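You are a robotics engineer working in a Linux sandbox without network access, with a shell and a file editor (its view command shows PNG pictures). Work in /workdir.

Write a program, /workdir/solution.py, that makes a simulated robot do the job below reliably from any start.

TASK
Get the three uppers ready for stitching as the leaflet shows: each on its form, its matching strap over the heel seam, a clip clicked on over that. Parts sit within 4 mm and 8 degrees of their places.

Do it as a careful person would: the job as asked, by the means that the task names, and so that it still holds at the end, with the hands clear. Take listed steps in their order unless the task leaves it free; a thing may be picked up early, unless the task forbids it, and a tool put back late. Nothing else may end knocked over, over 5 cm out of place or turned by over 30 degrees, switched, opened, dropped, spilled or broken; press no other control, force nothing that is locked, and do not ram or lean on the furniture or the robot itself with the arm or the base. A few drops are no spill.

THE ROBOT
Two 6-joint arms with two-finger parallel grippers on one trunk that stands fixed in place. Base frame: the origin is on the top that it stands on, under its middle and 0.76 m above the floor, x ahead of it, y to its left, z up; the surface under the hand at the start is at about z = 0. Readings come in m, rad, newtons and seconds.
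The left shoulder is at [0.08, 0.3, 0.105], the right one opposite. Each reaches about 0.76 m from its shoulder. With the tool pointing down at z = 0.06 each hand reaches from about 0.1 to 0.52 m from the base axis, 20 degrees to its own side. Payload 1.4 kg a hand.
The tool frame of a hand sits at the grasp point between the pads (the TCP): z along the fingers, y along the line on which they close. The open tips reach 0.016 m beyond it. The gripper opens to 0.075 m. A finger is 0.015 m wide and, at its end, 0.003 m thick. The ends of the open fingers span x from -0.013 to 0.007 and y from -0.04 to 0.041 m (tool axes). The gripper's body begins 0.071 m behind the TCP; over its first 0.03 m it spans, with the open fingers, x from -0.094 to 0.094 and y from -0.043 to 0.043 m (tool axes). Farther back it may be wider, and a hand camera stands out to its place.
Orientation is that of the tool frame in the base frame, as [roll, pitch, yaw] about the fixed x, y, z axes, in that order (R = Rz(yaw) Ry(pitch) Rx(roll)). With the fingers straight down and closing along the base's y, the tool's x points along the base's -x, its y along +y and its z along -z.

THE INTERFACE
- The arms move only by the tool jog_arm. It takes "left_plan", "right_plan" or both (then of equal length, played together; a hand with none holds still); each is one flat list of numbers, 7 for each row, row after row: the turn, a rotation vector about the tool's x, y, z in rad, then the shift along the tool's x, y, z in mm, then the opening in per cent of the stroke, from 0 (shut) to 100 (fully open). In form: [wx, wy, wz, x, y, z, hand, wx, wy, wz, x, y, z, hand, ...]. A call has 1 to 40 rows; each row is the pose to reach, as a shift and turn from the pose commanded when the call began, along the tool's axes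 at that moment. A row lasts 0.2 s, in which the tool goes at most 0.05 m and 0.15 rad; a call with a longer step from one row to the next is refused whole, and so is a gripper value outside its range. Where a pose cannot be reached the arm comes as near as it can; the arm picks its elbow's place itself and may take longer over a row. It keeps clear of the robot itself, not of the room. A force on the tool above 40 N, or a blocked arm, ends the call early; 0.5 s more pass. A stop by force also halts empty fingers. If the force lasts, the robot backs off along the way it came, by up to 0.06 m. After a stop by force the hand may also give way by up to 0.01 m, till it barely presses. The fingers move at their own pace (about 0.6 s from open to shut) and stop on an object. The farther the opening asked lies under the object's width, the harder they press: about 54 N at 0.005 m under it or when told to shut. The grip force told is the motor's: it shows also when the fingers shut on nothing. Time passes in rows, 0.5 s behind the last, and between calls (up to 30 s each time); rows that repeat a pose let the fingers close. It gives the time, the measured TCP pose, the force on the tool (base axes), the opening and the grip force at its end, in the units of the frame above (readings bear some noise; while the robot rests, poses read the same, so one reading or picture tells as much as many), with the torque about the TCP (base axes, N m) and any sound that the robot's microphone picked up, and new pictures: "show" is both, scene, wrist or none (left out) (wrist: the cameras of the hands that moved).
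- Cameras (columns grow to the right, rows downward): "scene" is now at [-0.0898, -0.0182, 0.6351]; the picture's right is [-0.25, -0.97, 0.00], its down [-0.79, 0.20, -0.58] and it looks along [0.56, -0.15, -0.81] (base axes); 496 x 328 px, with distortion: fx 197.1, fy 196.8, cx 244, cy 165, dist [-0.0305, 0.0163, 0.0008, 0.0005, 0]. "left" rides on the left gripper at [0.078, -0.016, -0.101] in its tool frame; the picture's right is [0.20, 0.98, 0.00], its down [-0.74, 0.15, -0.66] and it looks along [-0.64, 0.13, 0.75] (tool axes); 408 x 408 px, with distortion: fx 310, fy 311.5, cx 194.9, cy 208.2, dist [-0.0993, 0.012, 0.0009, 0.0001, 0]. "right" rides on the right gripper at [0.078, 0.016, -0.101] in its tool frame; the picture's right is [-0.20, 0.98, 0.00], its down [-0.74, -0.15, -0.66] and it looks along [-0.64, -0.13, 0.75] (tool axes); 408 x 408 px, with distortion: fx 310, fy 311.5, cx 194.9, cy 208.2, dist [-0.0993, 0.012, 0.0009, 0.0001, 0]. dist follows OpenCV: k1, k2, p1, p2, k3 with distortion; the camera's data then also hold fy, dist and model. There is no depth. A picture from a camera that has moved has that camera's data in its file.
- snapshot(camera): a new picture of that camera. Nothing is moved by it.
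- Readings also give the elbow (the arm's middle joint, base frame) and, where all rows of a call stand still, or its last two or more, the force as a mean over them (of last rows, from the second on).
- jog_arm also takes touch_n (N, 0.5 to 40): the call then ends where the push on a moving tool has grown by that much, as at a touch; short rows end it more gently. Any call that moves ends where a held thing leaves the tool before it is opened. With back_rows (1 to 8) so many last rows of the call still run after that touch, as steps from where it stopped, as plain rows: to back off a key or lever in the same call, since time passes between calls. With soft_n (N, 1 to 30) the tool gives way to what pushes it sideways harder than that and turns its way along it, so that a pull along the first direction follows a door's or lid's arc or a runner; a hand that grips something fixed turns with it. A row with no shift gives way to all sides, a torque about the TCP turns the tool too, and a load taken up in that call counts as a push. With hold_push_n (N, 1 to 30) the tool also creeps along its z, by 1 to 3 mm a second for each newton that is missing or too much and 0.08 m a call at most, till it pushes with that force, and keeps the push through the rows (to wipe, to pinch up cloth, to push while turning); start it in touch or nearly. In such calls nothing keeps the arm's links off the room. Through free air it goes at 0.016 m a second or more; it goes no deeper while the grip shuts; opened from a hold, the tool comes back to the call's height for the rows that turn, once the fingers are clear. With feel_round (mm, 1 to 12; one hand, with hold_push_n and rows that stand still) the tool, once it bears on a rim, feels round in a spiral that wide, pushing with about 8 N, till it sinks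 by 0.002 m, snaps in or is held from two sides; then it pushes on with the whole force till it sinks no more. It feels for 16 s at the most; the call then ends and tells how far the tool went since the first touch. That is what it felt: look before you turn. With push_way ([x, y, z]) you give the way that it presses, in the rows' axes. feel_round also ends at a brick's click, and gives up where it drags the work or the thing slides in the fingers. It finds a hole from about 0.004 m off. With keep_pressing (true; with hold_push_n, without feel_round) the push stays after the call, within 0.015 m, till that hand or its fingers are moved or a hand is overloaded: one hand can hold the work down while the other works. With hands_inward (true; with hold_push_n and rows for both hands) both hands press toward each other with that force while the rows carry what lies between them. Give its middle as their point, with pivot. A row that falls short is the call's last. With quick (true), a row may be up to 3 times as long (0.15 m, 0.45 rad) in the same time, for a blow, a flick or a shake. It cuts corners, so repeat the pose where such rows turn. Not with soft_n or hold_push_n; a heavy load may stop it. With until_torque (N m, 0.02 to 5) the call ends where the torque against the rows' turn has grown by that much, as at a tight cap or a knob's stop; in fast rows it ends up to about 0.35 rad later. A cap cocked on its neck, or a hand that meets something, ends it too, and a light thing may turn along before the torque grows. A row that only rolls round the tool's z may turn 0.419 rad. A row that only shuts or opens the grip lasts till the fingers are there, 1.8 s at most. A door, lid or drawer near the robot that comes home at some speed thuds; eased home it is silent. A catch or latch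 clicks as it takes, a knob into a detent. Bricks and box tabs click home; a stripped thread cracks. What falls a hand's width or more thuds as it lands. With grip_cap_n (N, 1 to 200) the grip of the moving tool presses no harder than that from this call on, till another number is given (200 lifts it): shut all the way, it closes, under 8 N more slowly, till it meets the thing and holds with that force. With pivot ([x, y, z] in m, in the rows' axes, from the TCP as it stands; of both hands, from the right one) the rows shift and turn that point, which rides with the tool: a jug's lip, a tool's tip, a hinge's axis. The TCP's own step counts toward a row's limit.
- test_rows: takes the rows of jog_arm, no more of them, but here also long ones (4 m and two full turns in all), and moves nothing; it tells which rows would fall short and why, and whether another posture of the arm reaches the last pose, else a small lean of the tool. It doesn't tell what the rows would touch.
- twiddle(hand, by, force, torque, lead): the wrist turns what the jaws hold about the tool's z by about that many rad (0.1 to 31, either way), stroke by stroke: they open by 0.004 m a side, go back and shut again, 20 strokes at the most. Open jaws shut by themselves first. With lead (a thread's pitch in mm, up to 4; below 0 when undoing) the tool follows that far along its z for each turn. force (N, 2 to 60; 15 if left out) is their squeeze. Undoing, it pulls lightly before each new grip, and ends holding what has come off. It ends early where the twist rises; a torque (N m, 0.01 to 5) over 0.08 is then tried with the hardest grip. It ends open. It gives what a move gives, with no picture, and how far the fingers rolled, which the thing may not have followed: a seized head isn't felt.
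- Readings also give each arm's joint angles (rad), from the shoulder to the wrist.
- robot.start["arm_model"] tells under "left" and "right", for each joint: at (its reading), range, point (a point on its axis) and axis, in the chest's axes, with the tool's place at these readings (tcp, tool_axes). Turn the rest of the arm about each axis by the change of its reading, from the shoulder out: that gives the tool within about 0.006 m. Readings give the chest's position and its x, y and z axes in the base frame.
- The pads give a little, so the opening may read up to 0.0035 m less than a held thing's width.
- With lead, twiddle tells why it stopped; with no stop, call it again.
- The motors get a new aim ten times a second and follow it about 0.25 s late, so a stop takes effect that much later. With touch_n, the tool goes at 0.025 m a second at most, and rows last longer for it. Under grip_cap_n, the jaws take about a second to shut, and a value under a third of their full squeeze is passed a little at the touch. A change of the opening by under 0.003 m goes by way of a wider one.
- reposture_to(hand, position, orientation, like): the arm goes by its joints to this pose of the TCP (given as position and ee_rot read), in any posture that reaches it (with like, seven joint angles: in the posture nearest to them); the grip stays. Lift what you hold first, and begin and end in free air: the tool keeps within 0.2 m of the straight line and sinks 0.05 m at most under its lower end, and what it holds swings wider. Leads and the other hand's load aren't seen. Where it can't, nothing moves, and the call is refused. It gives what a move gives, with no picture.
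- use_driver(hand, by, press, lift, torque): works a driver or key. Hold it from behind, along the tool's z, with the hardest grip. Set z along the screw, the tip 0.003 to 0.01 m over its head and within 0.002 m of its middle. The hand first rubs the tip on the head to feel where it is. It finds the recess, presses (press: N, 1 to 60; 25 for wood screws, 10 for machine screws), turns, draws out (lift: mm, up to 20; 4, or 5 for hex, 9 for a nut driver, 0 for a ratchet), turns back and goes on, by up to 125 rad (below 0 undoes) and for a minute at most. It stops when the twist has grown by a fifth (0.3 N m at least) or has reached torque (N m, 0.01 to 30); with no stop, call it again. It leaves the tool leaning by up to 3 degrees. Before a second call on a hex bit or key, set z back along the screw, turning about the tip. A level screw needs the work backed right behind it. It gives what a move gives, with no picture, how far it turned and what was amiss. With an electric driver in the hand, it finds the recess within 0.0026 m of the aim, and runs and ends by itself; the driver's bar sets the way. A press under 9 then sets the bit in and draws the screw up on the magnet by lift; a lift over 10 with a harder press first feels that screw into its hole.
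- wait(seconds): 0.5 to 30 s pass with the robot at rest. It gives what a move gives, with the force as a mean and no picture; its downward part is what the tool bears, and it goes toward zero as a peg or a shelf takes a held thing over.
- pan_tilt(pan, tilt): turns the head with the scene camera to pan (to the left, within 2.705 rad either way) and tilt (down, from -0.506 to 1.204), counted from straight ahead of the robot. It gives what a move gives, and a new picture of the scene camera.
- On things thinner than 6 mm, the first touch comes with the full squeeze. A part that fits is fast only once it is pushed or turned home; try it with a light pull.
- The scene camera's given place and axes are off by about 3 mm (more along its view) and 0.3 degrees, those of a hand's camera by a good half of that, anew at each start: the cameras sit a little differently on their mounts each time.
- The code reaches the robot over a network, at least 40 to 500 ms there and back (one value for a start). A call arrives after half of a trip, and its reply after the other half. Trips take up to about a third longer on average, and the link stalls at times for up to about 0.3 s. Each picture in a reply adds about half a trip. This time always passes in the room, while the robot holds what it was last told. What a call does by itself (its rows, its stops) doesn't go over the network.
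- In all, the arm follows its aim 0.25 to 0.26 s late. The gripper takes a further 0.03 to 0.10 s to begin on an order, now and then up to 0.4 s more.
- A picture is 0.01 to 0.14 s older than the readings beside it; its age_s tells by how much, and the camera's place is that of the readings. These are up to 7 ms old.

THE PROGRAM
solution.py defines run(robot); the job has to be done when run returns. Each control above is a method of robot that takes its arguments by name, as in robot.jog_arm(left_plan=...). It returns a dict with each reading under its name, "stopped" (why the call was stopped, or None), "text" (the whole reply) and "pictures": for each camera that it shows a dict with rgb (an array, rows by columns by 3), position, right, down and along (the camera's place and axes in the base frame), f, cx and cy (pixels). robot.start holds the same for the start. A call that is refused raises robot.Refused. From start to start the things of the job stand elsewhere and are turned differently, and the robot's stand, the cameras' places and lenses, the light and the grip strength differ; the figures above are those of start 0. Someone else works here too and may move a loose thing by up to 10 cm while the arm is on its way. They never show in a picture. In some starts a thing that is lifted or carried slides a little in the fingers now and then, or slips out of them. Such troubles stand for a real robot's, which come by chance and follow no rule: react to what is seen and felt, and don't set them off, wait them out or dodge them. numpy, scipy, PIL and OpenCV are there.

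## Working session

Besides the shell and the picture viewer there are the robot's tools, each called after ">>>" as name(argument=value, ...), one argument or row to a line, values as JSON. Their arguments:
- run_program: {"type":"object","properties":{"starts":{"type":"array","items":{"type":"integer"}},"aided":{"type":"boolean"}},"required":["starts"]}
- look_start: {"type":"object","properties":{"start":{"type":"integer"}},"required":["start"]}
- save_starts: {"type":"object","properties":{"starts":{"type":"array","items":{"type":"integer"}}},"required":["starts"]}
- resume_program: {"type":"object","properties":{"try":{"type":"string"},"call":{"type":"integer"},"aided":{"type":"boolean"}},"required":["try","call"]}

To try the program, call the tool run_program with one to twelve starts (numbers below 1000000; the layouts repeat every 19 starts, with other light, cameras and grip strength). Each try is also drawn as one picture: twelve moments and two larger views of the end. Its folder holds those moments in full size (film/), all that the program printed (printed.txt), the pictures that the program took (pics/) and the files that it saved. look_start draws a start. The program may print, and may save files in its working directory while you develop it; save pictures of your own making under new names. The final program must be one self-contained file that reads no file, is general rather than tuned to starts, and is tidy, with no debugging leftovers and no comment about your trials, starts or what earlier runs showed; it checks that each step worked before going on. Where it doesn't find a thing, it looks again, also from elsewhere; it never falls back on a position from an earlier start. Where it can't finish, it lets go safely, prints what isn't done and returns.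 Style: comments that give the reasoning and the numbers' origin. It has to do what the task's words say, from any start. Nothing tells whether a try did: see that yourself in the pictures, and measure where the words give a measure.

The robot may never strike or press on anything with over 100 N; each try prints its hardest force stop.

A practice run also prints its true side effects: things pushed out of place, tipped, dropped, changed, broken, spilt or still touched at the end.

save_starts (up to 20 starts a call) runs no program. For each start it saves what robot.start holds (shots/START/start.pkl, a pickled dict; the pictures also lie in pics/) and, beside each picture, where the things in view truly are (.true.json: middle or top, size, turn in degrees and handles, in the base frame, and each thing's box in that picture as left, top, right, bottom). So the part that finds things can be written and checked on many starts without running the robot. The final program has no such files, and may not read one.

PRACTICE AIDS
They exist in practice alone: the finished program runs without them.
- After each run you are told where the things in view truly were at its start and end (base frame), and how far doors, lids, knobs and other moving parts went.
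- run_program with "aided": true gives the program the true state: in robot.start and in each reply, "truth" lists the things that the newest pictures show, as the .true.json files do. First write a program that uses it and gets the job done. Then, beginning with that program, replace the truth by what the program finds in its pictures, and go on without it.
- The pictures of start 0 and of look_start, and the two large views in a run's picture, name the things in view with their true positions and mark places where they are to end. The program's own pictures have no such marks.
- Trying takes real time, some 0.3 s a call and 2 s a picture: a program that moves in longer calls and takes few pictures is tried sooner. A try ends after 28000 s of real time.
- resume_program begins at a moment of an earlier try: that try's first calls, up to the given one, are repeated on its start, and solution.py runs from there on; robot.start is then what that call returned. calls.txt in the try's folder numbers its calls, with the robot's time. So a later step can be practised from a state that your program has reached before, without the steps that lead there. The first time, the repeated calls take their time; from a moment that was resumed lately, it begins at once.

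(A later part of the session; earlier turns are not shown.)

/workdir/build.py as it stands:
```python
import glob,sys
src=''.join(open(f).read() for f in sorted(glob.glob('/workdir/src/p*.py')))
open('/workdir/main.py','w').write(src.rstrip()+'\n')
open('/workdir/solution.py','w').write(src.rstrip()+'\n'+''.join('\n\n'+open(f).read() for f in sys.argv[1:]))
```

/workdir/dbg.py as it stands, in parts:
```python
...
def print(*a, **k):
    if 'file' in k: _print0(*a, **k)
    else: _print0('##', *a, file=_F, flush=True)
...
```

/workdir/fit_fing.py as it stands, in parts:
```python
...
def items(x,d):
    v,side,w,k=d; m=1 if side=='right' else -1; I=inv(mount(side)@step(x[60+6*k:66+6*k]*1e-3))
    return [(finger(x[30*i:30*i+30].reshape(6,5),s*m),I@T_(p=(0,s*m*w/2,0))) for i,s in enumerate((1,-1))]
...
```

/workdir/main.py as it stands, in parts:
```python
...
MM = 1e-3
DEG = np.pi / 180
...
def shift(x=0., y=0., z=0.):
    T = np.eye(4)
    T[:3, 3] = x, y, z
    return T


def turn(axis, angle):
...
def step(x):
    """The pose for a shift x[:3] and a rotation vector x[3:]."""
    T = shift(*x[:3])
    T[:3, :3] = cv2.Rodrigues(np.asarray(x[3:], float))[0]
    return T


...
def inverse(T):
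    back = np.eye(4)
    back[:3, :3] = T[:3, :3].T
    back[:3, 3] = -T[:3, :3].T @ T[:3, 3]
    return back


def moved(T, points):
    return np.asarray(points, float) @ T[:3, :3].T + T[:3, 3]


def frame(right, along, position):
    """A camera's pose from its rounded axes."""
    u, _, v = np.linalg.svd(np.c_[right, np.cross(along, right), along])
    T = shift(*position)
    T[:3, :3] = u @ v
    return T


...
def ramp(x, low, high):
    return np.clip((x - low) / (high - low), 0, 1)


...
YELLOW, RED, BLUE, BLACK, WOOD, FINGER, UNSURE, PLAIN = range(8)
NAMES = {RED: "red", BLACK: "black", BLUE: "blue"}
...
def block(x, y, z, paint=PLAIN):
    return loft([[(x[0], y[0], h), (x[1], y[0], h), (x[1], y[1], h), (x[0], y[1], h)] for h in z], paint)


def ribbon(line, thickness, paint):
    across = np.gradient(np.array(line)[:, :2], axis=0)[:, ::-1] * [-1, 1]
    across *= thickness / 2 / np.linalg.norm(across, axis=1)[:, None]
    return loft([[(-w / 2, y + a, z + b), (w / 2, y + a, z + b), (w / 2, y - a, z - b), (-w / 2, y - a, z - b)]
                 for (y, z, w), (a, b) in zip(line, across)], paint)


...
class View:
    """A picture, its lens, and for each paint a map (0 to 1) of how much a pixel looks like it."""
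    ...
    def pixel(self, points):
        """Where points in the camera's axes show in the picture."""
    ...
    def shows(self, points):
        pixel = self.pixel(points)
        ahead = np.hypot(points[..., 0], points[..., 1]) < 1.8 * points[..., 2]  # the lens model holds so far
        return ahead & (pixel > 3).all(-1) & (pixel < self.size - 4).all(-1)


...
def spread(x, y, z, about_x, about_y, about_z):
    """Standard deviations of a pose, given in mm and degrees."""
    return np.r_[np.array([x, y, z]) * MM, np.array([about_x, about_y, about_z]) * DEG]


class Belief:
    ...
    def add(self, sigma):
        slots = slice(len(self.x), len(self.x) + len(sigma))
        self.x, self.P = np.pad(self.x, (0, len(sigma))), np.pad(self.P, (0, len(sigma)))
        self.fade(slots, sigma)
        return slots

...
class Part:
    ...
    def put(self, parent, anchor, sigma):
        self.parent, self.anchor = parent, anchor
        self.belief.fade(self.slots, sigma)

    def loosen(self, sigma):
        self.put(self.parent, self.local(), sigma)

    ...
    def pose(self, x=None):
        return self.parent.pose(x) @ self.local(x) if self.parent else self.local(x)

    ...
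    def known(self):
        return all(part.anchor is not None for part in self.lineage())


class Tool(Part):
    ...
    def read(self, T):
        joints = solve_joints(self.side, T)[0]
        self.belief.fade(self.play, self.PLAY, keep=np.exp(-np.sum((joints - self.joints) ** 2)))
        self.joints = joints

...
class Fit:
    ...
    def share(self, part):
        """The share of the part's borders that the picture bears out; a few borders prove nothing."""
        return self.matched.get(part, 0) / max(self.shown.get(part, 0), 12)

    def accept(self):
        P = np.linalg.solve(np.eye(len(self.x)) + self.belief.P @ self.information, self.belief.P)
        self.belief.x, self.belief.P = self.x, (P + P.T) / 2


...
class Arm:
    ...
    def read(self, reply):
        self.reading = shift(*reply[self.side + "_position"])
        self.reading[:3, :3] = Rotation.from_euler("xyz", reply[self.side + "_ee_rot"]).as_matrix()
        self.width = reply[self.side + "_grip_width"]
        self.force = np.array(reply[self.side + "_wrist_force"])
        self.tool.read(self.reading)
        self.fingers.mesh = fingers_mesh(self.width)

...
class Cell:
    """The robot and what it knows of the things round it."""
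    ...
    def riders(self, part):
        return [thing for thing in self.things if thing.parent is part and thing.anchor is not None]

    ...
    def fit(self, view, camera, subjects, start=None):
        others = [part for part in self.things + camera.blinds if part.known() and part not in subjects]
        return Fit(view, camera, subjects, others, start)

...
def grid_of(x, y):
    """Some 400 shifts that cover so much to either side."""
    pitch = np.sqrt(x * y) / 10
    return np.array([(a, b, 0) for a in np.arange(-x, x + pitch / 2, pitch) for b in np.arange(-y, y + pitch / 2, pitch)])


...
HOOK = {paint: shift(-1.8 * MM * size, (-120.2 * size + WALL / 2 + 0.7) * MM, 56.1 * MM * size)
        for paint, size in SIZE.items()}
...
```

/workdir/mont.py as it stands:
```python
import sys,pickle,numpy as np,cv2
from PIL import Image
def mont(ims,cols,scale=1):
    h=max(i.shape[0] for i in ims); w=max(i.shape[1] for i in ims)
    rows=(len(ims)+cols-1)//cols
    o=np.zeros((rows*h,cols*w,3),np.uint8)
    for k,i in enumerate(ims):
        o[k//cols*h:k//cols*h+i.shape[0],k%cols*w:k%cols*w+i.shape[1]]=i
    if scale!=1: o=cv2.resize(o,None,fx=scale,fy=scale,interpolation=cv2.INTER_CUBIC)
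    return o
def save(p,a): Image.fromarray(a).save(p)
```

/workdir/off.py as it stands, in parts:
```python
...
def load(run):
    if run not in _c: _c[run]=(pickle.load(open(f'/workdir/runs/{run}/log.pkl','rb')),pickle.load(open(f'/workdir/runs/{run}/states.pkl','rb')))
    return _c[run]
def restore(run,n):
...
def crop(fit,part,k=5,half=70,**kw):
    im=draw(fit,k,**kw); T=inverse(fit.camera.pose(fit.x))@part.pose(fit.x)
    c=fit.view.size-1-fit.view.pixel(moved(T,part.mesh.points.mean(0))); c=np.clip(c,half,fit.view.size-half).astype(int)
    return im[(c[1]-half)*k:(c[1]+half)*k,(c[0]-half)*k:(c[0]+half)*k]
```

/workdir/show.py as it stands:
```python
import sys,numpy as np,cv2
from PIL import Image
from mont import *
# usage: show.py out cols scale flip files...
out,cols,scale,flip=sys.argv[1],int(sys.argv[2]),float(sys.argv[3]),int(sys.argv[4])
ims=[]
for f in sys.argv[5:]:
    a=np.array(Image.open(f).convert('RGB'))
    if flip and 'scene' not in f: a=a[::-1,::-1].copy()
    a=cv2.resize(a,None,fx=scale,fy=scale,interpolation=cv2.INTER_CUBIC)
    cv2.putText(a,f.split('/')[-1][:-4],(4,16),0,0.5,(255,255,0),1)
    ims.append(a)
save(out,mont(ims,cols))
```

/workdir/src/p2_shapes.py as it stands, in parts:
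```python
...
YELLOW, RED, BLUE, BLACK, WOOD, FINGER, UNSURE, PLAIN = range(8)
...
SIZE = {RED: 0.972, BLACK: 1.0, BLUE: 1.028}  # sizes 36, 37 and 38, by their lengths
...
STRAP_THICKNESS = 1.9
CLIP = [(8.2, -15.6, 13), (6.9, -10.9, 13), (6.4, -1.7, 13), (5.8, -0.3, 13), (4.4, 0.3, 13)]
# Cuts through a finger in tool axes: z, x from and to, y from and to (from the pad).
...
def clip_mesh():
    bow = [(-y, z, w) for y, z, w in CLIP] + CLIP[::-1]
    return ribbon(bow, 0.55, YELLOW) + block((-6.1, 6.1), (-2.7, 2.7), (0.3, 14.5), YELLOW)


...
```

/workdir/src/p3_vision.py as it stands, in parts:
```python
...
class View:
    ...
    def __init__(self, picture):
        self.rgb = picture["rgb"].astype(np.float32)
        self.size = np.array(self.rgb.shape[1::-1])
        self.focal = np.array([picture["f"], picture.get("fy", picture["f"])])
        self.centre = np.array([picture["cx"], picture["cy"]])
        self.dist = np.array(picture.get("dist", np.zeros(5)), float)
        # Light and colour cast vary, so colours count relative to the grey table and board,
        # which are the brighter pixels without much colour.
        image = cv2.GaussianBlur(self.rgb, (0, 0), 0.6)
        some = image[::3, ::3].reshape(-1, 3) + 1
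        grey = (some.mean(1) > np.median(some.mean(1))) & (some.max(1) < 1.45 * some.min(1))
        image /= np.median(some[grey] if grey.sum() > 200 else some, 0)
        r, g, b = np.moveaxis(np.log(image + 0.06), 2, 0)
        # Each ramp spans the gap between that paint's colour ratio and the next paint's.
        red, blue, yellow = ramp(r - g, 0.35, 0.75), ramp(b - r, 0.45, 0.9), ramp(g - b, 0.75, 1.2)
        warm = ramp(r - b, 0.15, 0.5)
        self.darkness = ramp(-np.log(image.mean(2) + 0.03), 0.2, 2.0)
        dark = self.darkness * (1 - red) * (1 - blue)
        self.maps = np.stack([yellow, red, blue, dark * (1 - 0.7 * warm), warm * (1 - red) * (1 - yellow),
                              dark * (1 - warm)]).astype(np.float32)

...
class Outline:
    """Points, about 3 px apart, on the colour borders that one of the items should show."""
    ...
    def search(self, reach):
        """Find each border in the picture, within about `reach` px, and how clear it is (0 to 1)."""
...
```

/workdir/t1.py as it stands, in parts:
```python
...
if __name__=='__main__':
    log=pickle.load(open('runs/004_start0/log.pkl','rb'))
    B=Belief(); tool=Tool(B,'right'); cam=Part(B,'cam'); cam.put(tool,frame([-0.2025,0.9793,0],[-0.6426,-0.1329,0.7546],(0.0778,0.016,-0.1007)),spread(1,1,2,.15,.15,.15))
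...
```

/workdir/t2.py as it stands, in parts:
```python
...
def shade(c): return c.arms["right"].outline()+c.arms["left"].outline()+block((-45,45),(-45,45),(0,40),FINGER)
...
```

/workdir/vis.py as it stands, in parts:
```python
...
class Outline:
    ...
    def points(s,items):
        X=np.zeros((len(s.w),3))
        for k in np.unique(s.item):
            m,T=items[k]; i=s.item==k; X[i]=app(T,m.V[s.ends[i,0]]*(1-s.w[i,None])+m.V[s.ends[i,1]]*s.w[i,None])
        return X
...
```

```bash
cd /workdir && awk '/^c272/{f=1} f' runs/012_start3/trace.txt | cut -c1-200 | head -62; R=runs/012_start3; python3 show.py v/a.png 3 0.66 0 $R/fit090.jpg $R/fit099.jpg $R/fit117.jpg $R/fit121.jpg $R/fit123.jpg $R/fit125.jpg
```

```text
c272 t469 r n6 [ 177.6 -114.4  125.9] F [-0.2 -0.2 -0.4] w4.9
  fit123 c273 clip:15/27 red upper:263/268 red strap:28/32 board:79/79 cam [-0.   0.2  0.1 -0.1  0.  -0.1]
  fit124 c273 red upper:264/267 red strap:28/32 board:79/79 cam [ 0.   0.2  0.1 -0.1  0.  -0.1]
## hold clip [-1.5  0.  19.8] [0. 0. 0. 0. 0. 0.] ['clip']
c274 t472 r n3 [ 176.8 -116.1  108.5] F [ 0.2 -0.3  1.4] w4.9
  fit125 c275 clip:14/23 red upper:242/244 red strap:26/30 board:80/80 cam [ 0.1 -0.   0.1 -0.   0.   0. ]
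## hold clip [-1.5  0.  19.8] [ 0.3 -0.   0.2 -0.6  0.6 -1. ] []
c276 t474 r n1 [ 176.4 -116.3  105.7] F [0.6 1.5 0.8] w4.9
c277 t476 r n1 [ 176.6 -116.6  103. ] F [0.  0.5 0.5] w4.9
c278 t476 r n1 [ 178.1 -116.1  100.3] F [0.4 0.6 0. ] w4.9
c279 t477 r n1 [ 177.3 -116.7   98.7] F [0.3 1.5 0.6] w4.9
c280 t478 r n1 [ 177.2 -116.7   96.9] F [ 0.  -1.2 -0.5] w4.9
c281 t479 r n1 [ 177.3 -115.5   96. ] F [1.  1.3 0.4] w4.9
c282 t480 r n1 [ 177.8 -116.1   93.6] F [0.7 0.7 1. ] w4.9
c283 t481 r n1 [ 177.4 -116.7   91.7] F [ 0.2 -0.3  0.4] w4.9
c284 t482 r n1 [ 177.5 -116.2   90.1] F [-0.6  1.   0.4] w4.9
c285 t483 r n1 [ 177.6 -116.1   87.7] F [ 0.9 -0.4  1.2] w4.9
c286 t484 r n1 [ 176.9 -116.    87. ] F [-1.1 -1.6  0.6] w4.9 heard: snap
c287 t485 r n1 [ 177.3 -115.8   86.5] F [-1.2  0.9  7.4] w4.9
c288 t486 r n1 [ 177.4 -115.7   86.4] F [-0.7 -0.5  5.4] w4.9
c289 t487 r n1 [ 177.3 -116.1   86.4] F [-0.4  0.6  6.3] w4.9
c290 t488 r n1 [ 177.4 -116.1   86.3] F [-0.5  1.4  8. ] w4.9
c291 t489 r n1 [ 176.9 -116.    86.1] F [-0.6  1.2  9.6] w4.9
c292 t490 r n1 [ 177.4 -116.3   86.1] F [-0.5  0.8  9.9] w4.9
c293 t491 r n1 [ 177.  -116.1   86. ] F [-0.6  1.  11.7] w4.9
c294 t492 r n1 [ 177.1 -116.    86. ] F [-0.9 -0.2 11.3] w4.9
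## push True [-0.3  0.1  2.   0.  -0.1 -0.1]
c295 t493 r n3 [ 172.3 -116.6   86.1] F [-2.   1.5 12. ] w19.6
c296 t495 r n5 [ 174.2 -117.7  102. ] F [-1.1 -0.4 -0.4] w20.0
  fit126 c297 clip:21/39 red strap:11/16 red upper:225/230 board:70/72 fingers:165/165 cam [-0.1  0.   0.1 -0.1  0.1  0. ]
  fit127 c297 red strap:11/17 red upper:226/231 board:69/71 fingers:165/165 cam [-0.1  0.   0.1 -0.1  0.1  0. ]
## clipped [ 0.4  0.1 -2.  -0.  -0.1  0.1] ['clip']
c298 t504 r n30 [ 194.6 -493.6  205.2] F [ 0.9 -0.8  0.3] w21.8
c299 t506 r n7 [ 148.8 -524.4  100.1] F [-0.5 -0.2  0. ] w21.8
  fit128 c300 clip:29/43 holder:226/242 clip:24/36 board:0/0 fingers:112/112 cam [ 0.  -0.1  0.4 -0.   0.   0. ]
## above clip []
c301 t509 r n3 [ 148.6 -521.9   72.4] F [ 0.2 -0.8 -0.1] w21.8
  fit129 c302 clip:27/46 holder:227/237 clip:19/42 board:0/0 fingers:70/70 cam [-0.2 -0.1 -0.1 -0.   0.1  0. ]
  fit130 c302 clip:25/46 holder:227/237 board:0/0 fingers:70/70 cam [-0.2 -0.1 -0.1 -0.   0.1  0. ]
  fit131 c302 holder:226/237 board:0/0 fingers:70/70 cam [-0.2  0.  -0.1 -0.   0.1  0. ]
## near clip ['clip', 'clip', 'clip']
c303 t511 r n1 [ 147.8 -521.5   68.2] F [-1.  -1.   0.4] w21.8
c304 t512 r n1 [ 147.9 -522.1   64.3] F [-0.3 -0.1  0.5] w21.8
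c305 t513 r n1 [ 148.4 -522.1   60.4] F [-0.2  0.2 -0.7] w21.8
c306 t514 r n1 [ 147.7 -522.5   56.2] F [ 0.  -0.8 -0.8] w21.8
c307 t515 r n1 [ 148.1 -522.    56.5] F [-0.8  0.  -0.9] w21.8
c308 t516 r n1 [ 147.7 -520.7   57.5] F [ 0.3  0.4 -0.9] w21.8
c309 t517 r n1 [ 147.9 -522.3   58.6] F [ 0.9  0.4 -0.8] w21.8
c310 t518 r n3 [ 148.2 -523.1   59.1] F [-0.3  0.5 -0.1] w10.1
## le "solution.py", line 1277, in run
    try: _run0(robot)
  File "solution.py", line 1226, in run
    job.fit_clip(clip, cell.uppers[paint])
  File "solution.py", line 1198, in fit_clip
    self.take_small(clip, CLIP_GRIPS[j])
  File "solution.py", line 1151, in take_small
    self.close_on(arm, part, Y)
  File "solution.py", line 1067, in close_on
    raise Trouble(f"the fingers closed to {arm.width / MM:.1f} mm on the {part.name}")
<run_path>.Trouble: the fingers closed to 10.1 mm on the clip

END board [ 293.5 -229.1   -0.1] -89.9 None
```

View /workdir/v/a.png

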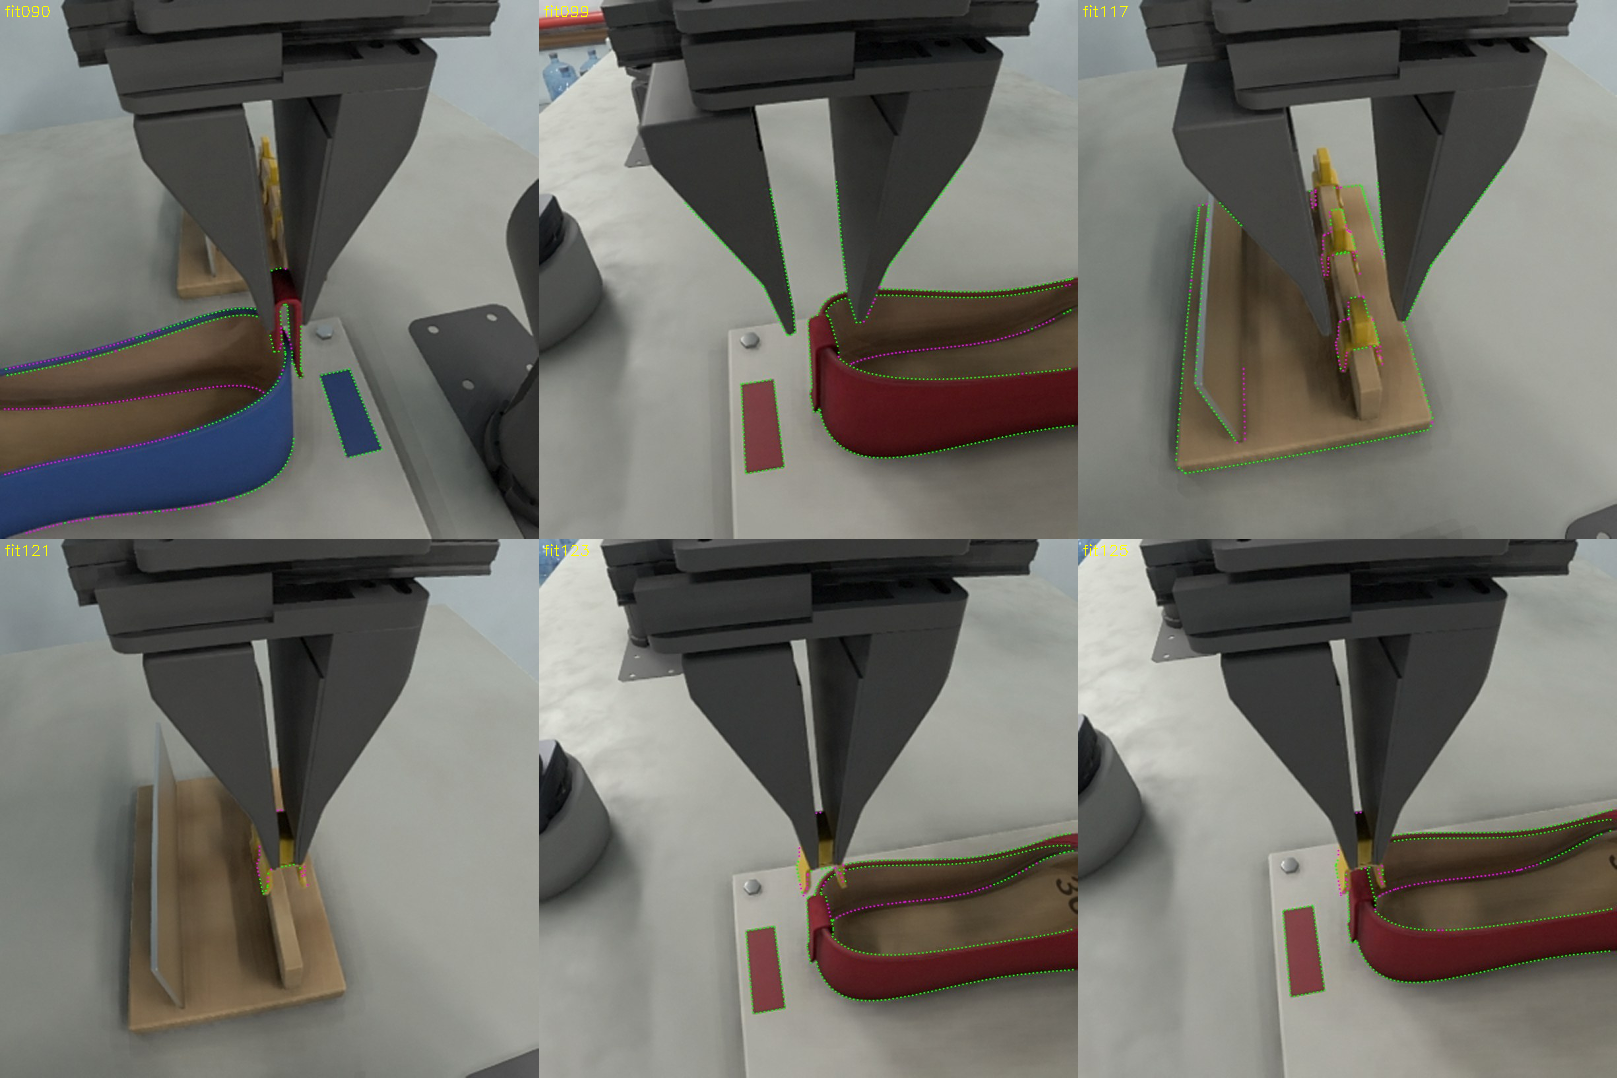

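```bash
cd /workdir && cat > t6.py <<'E'
from off import *
run='012_start3'
ims=[]
for n in (116,117,129,121,123,126):
    cell,view,cam,sub=restore(run,n)
    f=cell.fit(view,cam,sub); p=sub[0]
    ims.append(crop(f,p,k=6,half=42,r=16,gamma=0.7))
save('v/a.png',mont(ims,3))
E
python3 t6.py; ls runs/012_start3/film
```

```text
00_0s.png
01_43s.png
02_66s.png
03_98s.png
04_120s.png
05_159s.png
06_188s.png
07_242s.png
08_287s.png
09_359s.png
10_421s.png
11_518s.png
```

View /workdir/v/a.png

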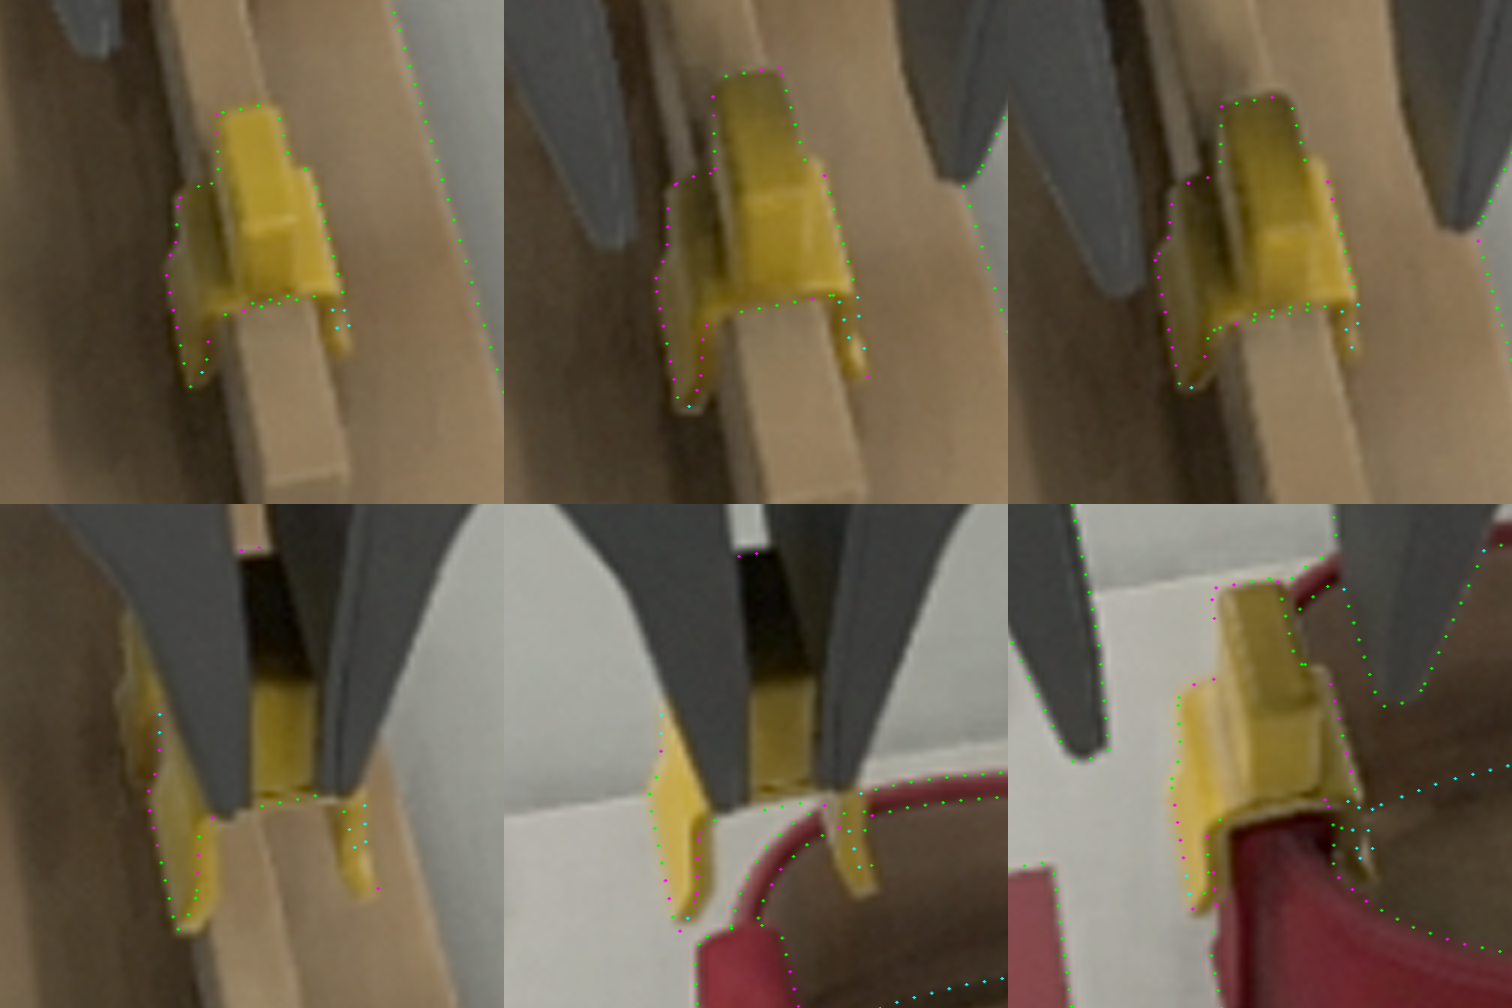

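```bash
cd /workdir && cat > t6.py <<'E'
from off import *
run='012_start3'
ims=[]
a=np.array(Image.open(f'runs/{run}/film.png').convert('RGB'))[600:1000,760:1160][::-1,::-1]
ims.append(cv2.resize(a[180:320,140:280],(420,420),interpolation=cv2.INTER_CUBIC))
for n in (129,126,116):
    cell,view,cam,sub=restore(run,n)
    image=cv2.GaussianBlur(view.rgb,(0,0),0.6); some=image[::3,::3].reshape(-1,3)+1
    grey = (some.mean(1) > np.median(some.mean(1))) & (some.max(1) < 1.45 * some.min(1))
    image/=np.median(some[grey],0); r,g,b=np.moveaxis(np.log(image+0.06),2,0)
    T=inverse(cam.pose())@sub[0].pose(); c=view.pixel(T[:3,3]).astype(int)
    for f in (view.maps[YELLOW],ramp(np.minimum(g-b,g-b-1.5*(r-g)),0,1)):
        ims.append(cv2.resize((np.dstack([f]*3)*255).astype(np.uint8)[c[1]-52:c[1]+53,c[0]-52:c[0]+53][::-1,::-1],(420,420),interpolation=cv2.INTER_NEAREST))
save('v/a.png',mont(ims,4))
E
python3 t6.py
```

```text
(no output)
```

View /workdir/v/a.png

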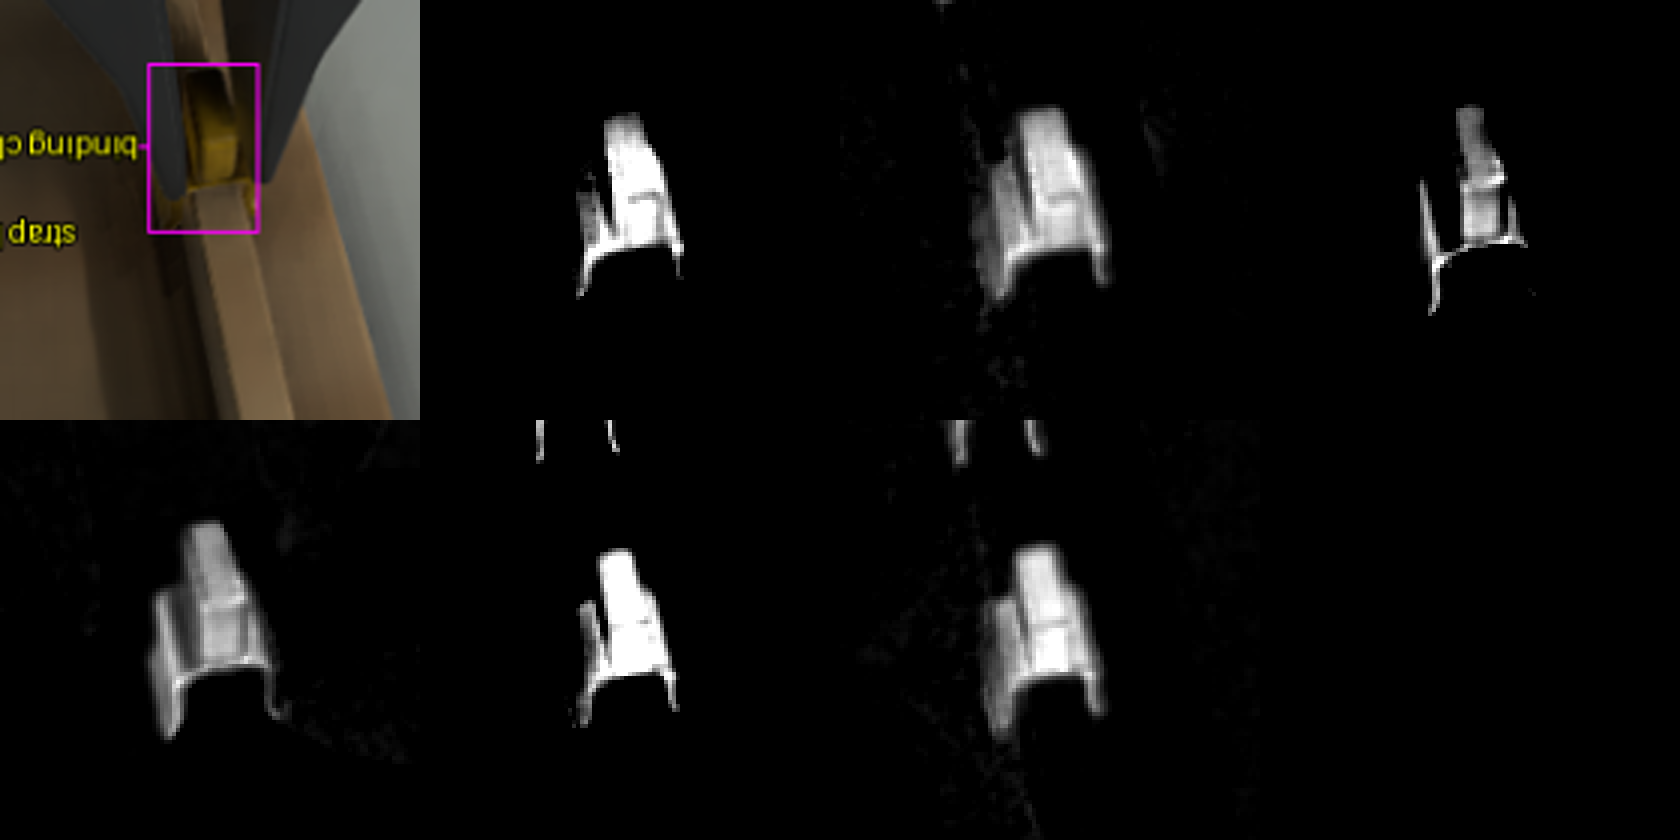

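```bash
cd /workdir && python3 - <<'E'
s=open('src/p3_vision.py').read()
s=s.replace('''        red, blue, yellow = ramp(r - g, 0.35, 0.75), ramp(b - r, 0.45, 0.9), ramp(g - b, 0.75, 1.2)
''','''        red, blue = ramp(r - g, 0.35, 0.75), ramp(b - r, 0.45, 0.9)
        yellow = ramp(g - b - 1.5 * np.maximum(r - g, 0), 0.12, 0.45)  # wood is redder than a clip
''')
open('src/p3_vision.py','w').write(s)
E
python3 build.py dbg.py; cat > fit_shape.py <<'E'
from off import *
from scipy.optimize import least_squares
def bary(mesh,pts):
    a,b=mesh.points[mesh.edges.T]; d=b-a
    t=np.clip(((pts[:,None]-a)*d).sum(2)/np.maximum((d*d).sum(1),1e-14),0,1)
    e=np.linalg.norm(a+t[...,None]*d-pts[:,None],axis=2).argmin(1)
    return mesh.edges[e],t[np.arange(len(e)),e][:,None]
def refine(cases,make,p0,sig,pick,laps=4,posesig=spread(1.5,1.5,1.5,2,2,2)):
    p=np.array(p0,float); data=[]
    for run,n in cases:
        cell,view,cam,sub=restore(run,n)
        for part in pick(sub):
            back=inverse(cam.pose()); others=[(q.mesh,back@q.pose()) for q in cell.things+cam.blinds if q.known() and q is not part]
            data.append([view,back@part.pose(),others,np.zeros(6),part.paint])
    for lap in range(laps):
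        obs=[]
        for view,T,others,x,paint in data:
            mesh=make(p,paint); o=Outline(view,[(mesh,T@step(x))]+others,0); o.search(4 if lap==0 else 2.5)
            obs.append((o,*bary(mesh,o.points)) if len(o.key)>8 else None)
        def res(z):
            out=[(z[:len(p)]-p0)/sig]
            for k,((view,T,_,_,paint),ob) in enumerate(zip(data,obs)):
                x=z[len(p)+6*k:len(p)+6*k+6]*posesig; out.append(x/posesig)
                if ob:
                    o,e,t=ob; P=mp.setdefault((z[:len(p)].tobytes(),paint),None)
                    if P is None: P=mp[(z[:len(p)].tobytes(),paint)]=make(z[:len(p)],paint).points
                    q=P[e[:,0]]*(1-t)+P[e[:,1]]*t
                    out.append(((view.pixel(moved(T@step(x),q))-o.found)*o.normal).sum(1)*np.sqrt(o.clear)/0.5)
            return np.concatenate(out)
        mp={}
        r=least_squares(res,np.r_[p,np.concatenate([d[3]/posesig for d in data])],loss='soft_l1',max_nfev=12)
        p=r.x[:len(p)]
        for k,d in enumerate(data): d[3]=r.x[len(p)+6*k:len(p)+6*k+6]*posesig
        print(lap,np.round(p,2),round(r.cost/len(r.fun),2),len(r.fun))
    for d in data: print(d[3]*U)
    return p
if __name__=='__main__':
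    def make(p,paint):
        t,y0,z0,y1,z1,y2,ztop,w,tw,tt,th,w0=p
        half=[(y0,z0,w0),(y1,z1,w),(y2,ztop-2,w),(y2-0.6,ztop-0.6,w),(y2-2,ztop,w)]
        bow=[(-y,z,ww) for y,z,ww in half]+half[::-1]
        return ribbon(bow,t,YELLOW)+block((-tw,tw),(-tt,tt),(ztop,th),YELLOW)
    p=refine([('012_start3',n) for n in (73,81,84,100,109,110,116,117,128,129,121,123,125,126)],make,np.array([1.2,8.2,-15.6,6.9,-10.9,6.4,0.6,13,6.1,2.7,14.5,13]),np.array([1,1,2,1,2,1,.5,1,1,.5,1,2]),lambda sub:[q for q in sub if q.name=='clip'])
E
python3 fit_shape.py
```

```text
0 [  1.6   7.2 -16.4   6.1 -11.4   5.6   0.8  12.8   5.9   2.4  14.8  12.4] 0.48 1387
1 [  1.7   7.1 -16.6   5.7 -11.    5.6   0.7  12.9   6.    2.4  14.7  12.7] 0.44 1339
2 [  1.8   7.1 -16.6   5.8 -10.8   5.7   0.7  12.9   6.    2.4  14.8  12.8] 0.44 1334
3 [  1.8   7.  -16.6   5.7 -10.8   5.7   0.7  12.8   6.    2.4  14.8  12.8] 0.42 1323
[ 0.  0.  0.  0. -0. -0.]
[-0.4 -0.3  0.5  0.5 -1.6  3.1]
[ 0.1 -0.9 -0.6  0.7 -1.6 -0.2]
[ 0.  0. -0. -0. -0. -0.]
[-0.6  0.7  1.2  0.4 -0.2  0.5]
[-0.6  0.3  0.3  0.7 -1.4  0.9]
[-0.7  1.3 -0.   0.5 -1.6  2.7]
[ 0.2  0.9 -0.9  1.8 -2.8 -0.8]
[ 0. -0. -0. -0.  0. -0.]
[ 0.4 -0.2  1.2  0.7 -1.1  1.8]
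[ 0.7 -0.9 -0.3  1.1 -1.1  0.1]
[ 1.1 -0.9 -0.7  1.  -2.3 -1. ]
[-0.7  0.6  0.9 -0.  -0.8  1.8]
[-0.4  0.  -0.2  0.9 -0.7  0.6]
[-0.3  0.  -0.   0.6 -6.7 -1.2]
[-1.4  0.7  0.5  1.7 -0.9 -0.6]
[-0.7  0.4 -1.1  1.7 -1.3  0.9]
[ 1.1  0.3 -2.4 -0.6 -0.   0.1]
[ 0.3 -0.  -0.5  1.4  0.1 -1.2]
[ 0.3 -0.3 -0.6  0.2  0.8 -3.9]
[ 0.1  0.2 -1.6 -1.1 -0.3 -0.3]
[-2.4 -0.6  0.6  2.4 -1.   0.4]
[ 0.7 -1.6 -4.5 -0.5  0.9 -2.4]
[ 0.4  0.2  0.3  1.7  0.1 -0.3]
[ 1.  -0.2 -1.3 -0.7  0.4 -2.6]
[-2.   0.6  6.1 -0.1  1.   0.9]
[-1.1  0.   3.6  0.7 -0.9 -0.7]
[-0.5 -0.2  2.   0.6 -0.9  0.3]
[-0.9 -0.4  1.5 -0.5 -1.3  0.7]
```

```bash
cd /workdir && python3 - <<'E'
s=open('src/p2_shapes.py').read()
s=s.replace("CLIP = [(8.2, -15.6, 13), (6.9, -10.9, 13), (6.4, -1.7, 13), (5.8, -0.3, 13), (4.4, 0.3, 13)]","CLIP = [(7.0, -16.5, 13), (5.7, -10.7, 13), (5.7, -1.2, 13), (5.1, 0.2, 13), (3.7, 0.8, 13)]")
s=s.replace("ribbon(bow, 0.55, YELLOW) + block((-6.1, 6.1), (-2.7, 2.7), (0.3, 14.5), YELLOW)","ribbon(bow, 1.8, YELLOW) + block((-6, 6), (-2.45, 2.45), (0.8, 14.9), YELLOW)")
open('src/p2_shapes.py','w').write(s)
E
python3 build.py dbg.py; cat > t6.py <<'E'
from off import *
ims=[]
for run in ('010_start3','012_start3','012_start0'):
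  (start,log),states=load(run); seen=set()
  for n,st in states.items():
    if st['call'] in seen or st['call']<7: continue
    seen.add(st['call'])
    cell,view,cam,sub=restore(run,n)
    for u in cell.uppers.values():
        if u not in sub: continue
        T=inverse(cam.pose())@u.pose(); p=moved(T,HOOK[u.paint][:3,3]-[0,0.002,0.025]); eye=inverse(T)[:3,3]-HOOK[u.paint][:3,3]
        if view.shows(p) and eye[1]<-0.012 and u.paint!=BLACK and not cell.riders(u):
            print(run,n,u.name,eye*1e3)
            f=cell.fit(view,cam,sub); T=inverse(cam.pose(f.x))@u.pose(f.x)
            k=5; im=cv2.resize((255*(view.rgb/255)**0.6).astype(np.uint8),None,fx=k,fy=k,interpolation=cv2.INTER_CUBIC)
            for x in (-10,-5,0,5,10):
                q=view.pixel(moved(T,np.array([x,-120.2+abs(x+2)**2/50,55.2])*MM*SIZE[u.paint])); cv2.circle(im,tuple(((q+.5)*k).astype(int)),2,(0,255,0) if x else (255,255,0),-1)
            c=np.clip(view.pixel(p),50,358).astype(int); ims.append(im[(c[1]-50)*k:(c[1]+50)*k,(c[0]-50)*k:(c[0]+50)*k][::-1,::-1].copy())
save('v/a.png',mont(ims[:6],3))
E
python3 t6.py; python3 -c "
import json,glob
for f in glob.glob('/workdir/shots/3/pics/*scene.true.json'):
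    d=json.load(open(f)); d=d if isinstance(d,list) else d.get('things',d)
    for t in d[:9]: print(t)
"
```

```text
012_start3 96 red upper [ 96.5 -24.1 147.5]
012_start3 97 red upper [ 97.2 -23.2 117.5]
012_start3 98 red upper [ 97.8 -18.7 115.9]
{'name': 'red moulded upper', 'centre': [0.319, -0.593, 0.027], 'size': [0.077, 0.232, 0.055], 'yaw': -167.0, 'tilt': 0, 'foot_top_z': [0.0, 0.055], 'box': [325, 122, 353, 150]}
{'name': 'red folded strap', 'centre': [0.198, -0.572, 0.043], 'size': [0.015, 0.011, 0.046], 'yaw': -93.0, 'tilt': 0, 'foot_top_z': [0.02, 0.066], 'box': [350, 149, 358, 158]}
{'name': 'black moulded upper', 'centre': [0.309, 0.016, 0.028], 'size': [0.079, 0.238, 0.056], 'yaw': -93.0, 'tilt': 0, 'foot_top_z': [0.0, 0.056], 'box': [175, 161, 203, 219]}
{'name': 'black folded strap', 'centre': [0.202, -0.478, 0.043], 'size': [0.015, 0.011, 0.046], 'yaw': -93.0, 'tilt': 0, 'foot_top_z': [0.02, 0.066], 'box': [328, 155, 336, 166]}
{'name': 'blue moulded upper', 'centre': [0.229, 0.157, 0.029], 'size': [0.081, 0.245, 0.058], 'yaw': -96.0, 'tilt': 0, 'foot_top_z': [0.0, 0.058], 'box': [136, 190, 164, 264]}
{'name': 'blue folded strap', 'centre': [0.2, -0.525, 0.043], 'size': [0.015, 0.011, 0.046], 'yaw': -93.0, 'tilt': 0, 'foot_top_z': [0.02, 0.066], 'box': [340, 152, 347, 162]}
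{'name': 'binding clip', 'centre': [0.152, -0.476, 0.04], 'size': [0.013, 0.017, 0.031], 'yaw': -93.0, 'tilt': 0, 'foot_top_z': [0.024, 0.055], 'box': [336, 168, 342, 177]}
{'name': 'binding clip', 'centre': [0.15, -0.523, 0.04], 'size': [0.013, 0.017, 0.031], 'yaw': -93.0, 'tilt': 0, 'foot_top_z': [0.024, 0.055], 'box': [347, 165, 353, 173]}
{'name': 'binding clip', 'centre': [0.148, -0.57, 0.04], 'size': [0.013, 0.017, 0.031], 'yaw': -93.0, 'tilt': 0, 'foot_top_z': [0.024, 0.055], 'box': [359, 162, 365, 169]}
```

View /workdir/v/a.png

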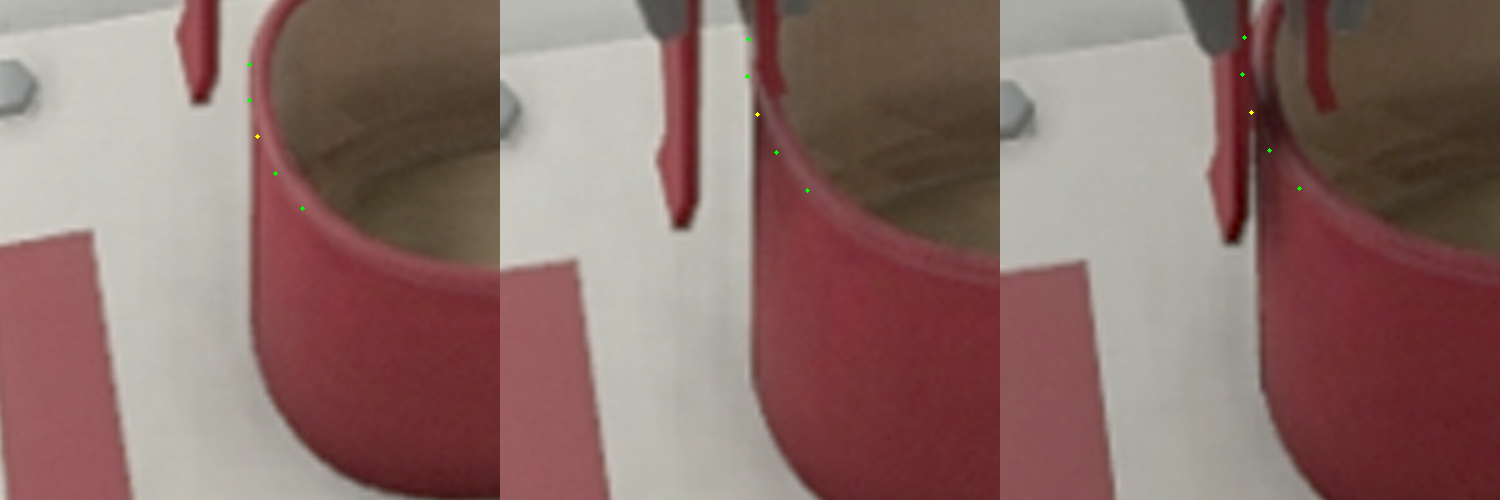

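```bash
cd /workdir && cat > t6.py <<'E'
from off import *
ims=[]
L=pickle.load(open('runs/004_start0/log.pkl','rb'))
print(type(L),len(L))
pics=[]
def walk(o):
    if isinstance(o,dict):
        if 'rgb' in o: pics.append(o)
        else: [walk(v) for v in o.values()]
    elif isinstance(o,(list,tuple)): [walk(v) for v in o]
walk(L)
P={RED:(.389,-.581,-158),BLUE:(.364,.168,-85),BLACK:(.319,.006,-88)}
import types
for i,p in enumerate(pics):
    if p['rgb'].shape[0]!=408: continue
    C=frame(p['right'],p['along'],p['position']); v=View(p)
    for c,(x,y,a) in P.items():
        T=inverse(C)@shift(x,y)@turn(Z,a*DEG); q=moved(T,HOOK[c][:3,3]-[0,0.002,0.025]); eye=inverse(T)[:3,3]-HOOK[c][:3,3]
        if v.shows(q) and eye[1]<-0.04 and np.linalg.norm(eye)<0.3:
            print(i,NAMES[c],eye*1e3)
            cell=Cell(types.SimpleNamespace(start=load('012_start0')[0][0])); u=cell.uppers[c]; cell.head.anchor=C; cell.head.blinds=[]
            u.put(None,shift(x,y)@turn(Z,a*DEG),spread(8,8,8,4,4,4))
            cell.head.blinds=[cell.shade]; cell.shade.mesh=block((0,1),(0,1),(-3,-2))
            ok=cell.search(v,cell.head,u,[u.pose()],grid_of(.03,.03),spread(8,8,8,4,4,4))
            for _ in range(2):
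                u.loosen(spread(3,3,3,2,2,2)); f=cell.fit(v,cell.head,[u]); f.accept()
            print(ok,f.share(u)); T=inverse(C)@u.pose()
            k=5; im=cv2.resize((255*(v.rgb/255)**0.6).astype(np.uint8),None,fx=k,fy=k,interpolation=cv2.INTER_CUBIC)
            for xx in (-10,-5,0,5,10):
              for z in (55,28,0):
                qq=v.pixel(moved(T,np.array([xx,-120.2+abs(xx+2)**2/50,z])*MM*SIZE[c])); cv2.circle(im,tuple(((qq+.5)*k).astype(int)),2,(0,255,0) if xx else (255,255,0),-1)
            cc=np.clip(v.pixel(moved(T,HOOK[c][:3,3]-[0,0.002,0.025])),50,358).astype(int); ims.append(im[(cc[1]-50)*k:(cc[1]+50)*k,(cc[0]-50)*k:(cc[0]+50)*k][::-1,::-1].copy())
save('v/a.png',mont(ims[:6],3))
E
python3 t6.py
```

```text
<class 'list'> 47
8 red [234.7 -84.  120.2]
True 0.8888888888888888
14 red [-65.5 -91.9  99.9]
True 0.9844961240310077
29 black [103.9 -47.3 167.1]
True 0.8238993710691824
30 black [ 100.5 -148.8  101.6]
True 0.9481481481481482
35 red [ -25.6 -231.2  166.8]
False 0.3230769230769231
38 red [ 120.2 -211.9  168.2]
False 0.37254901960784315
44 black [143.  -52.9  98.7]
True 0.9852941176470589
```

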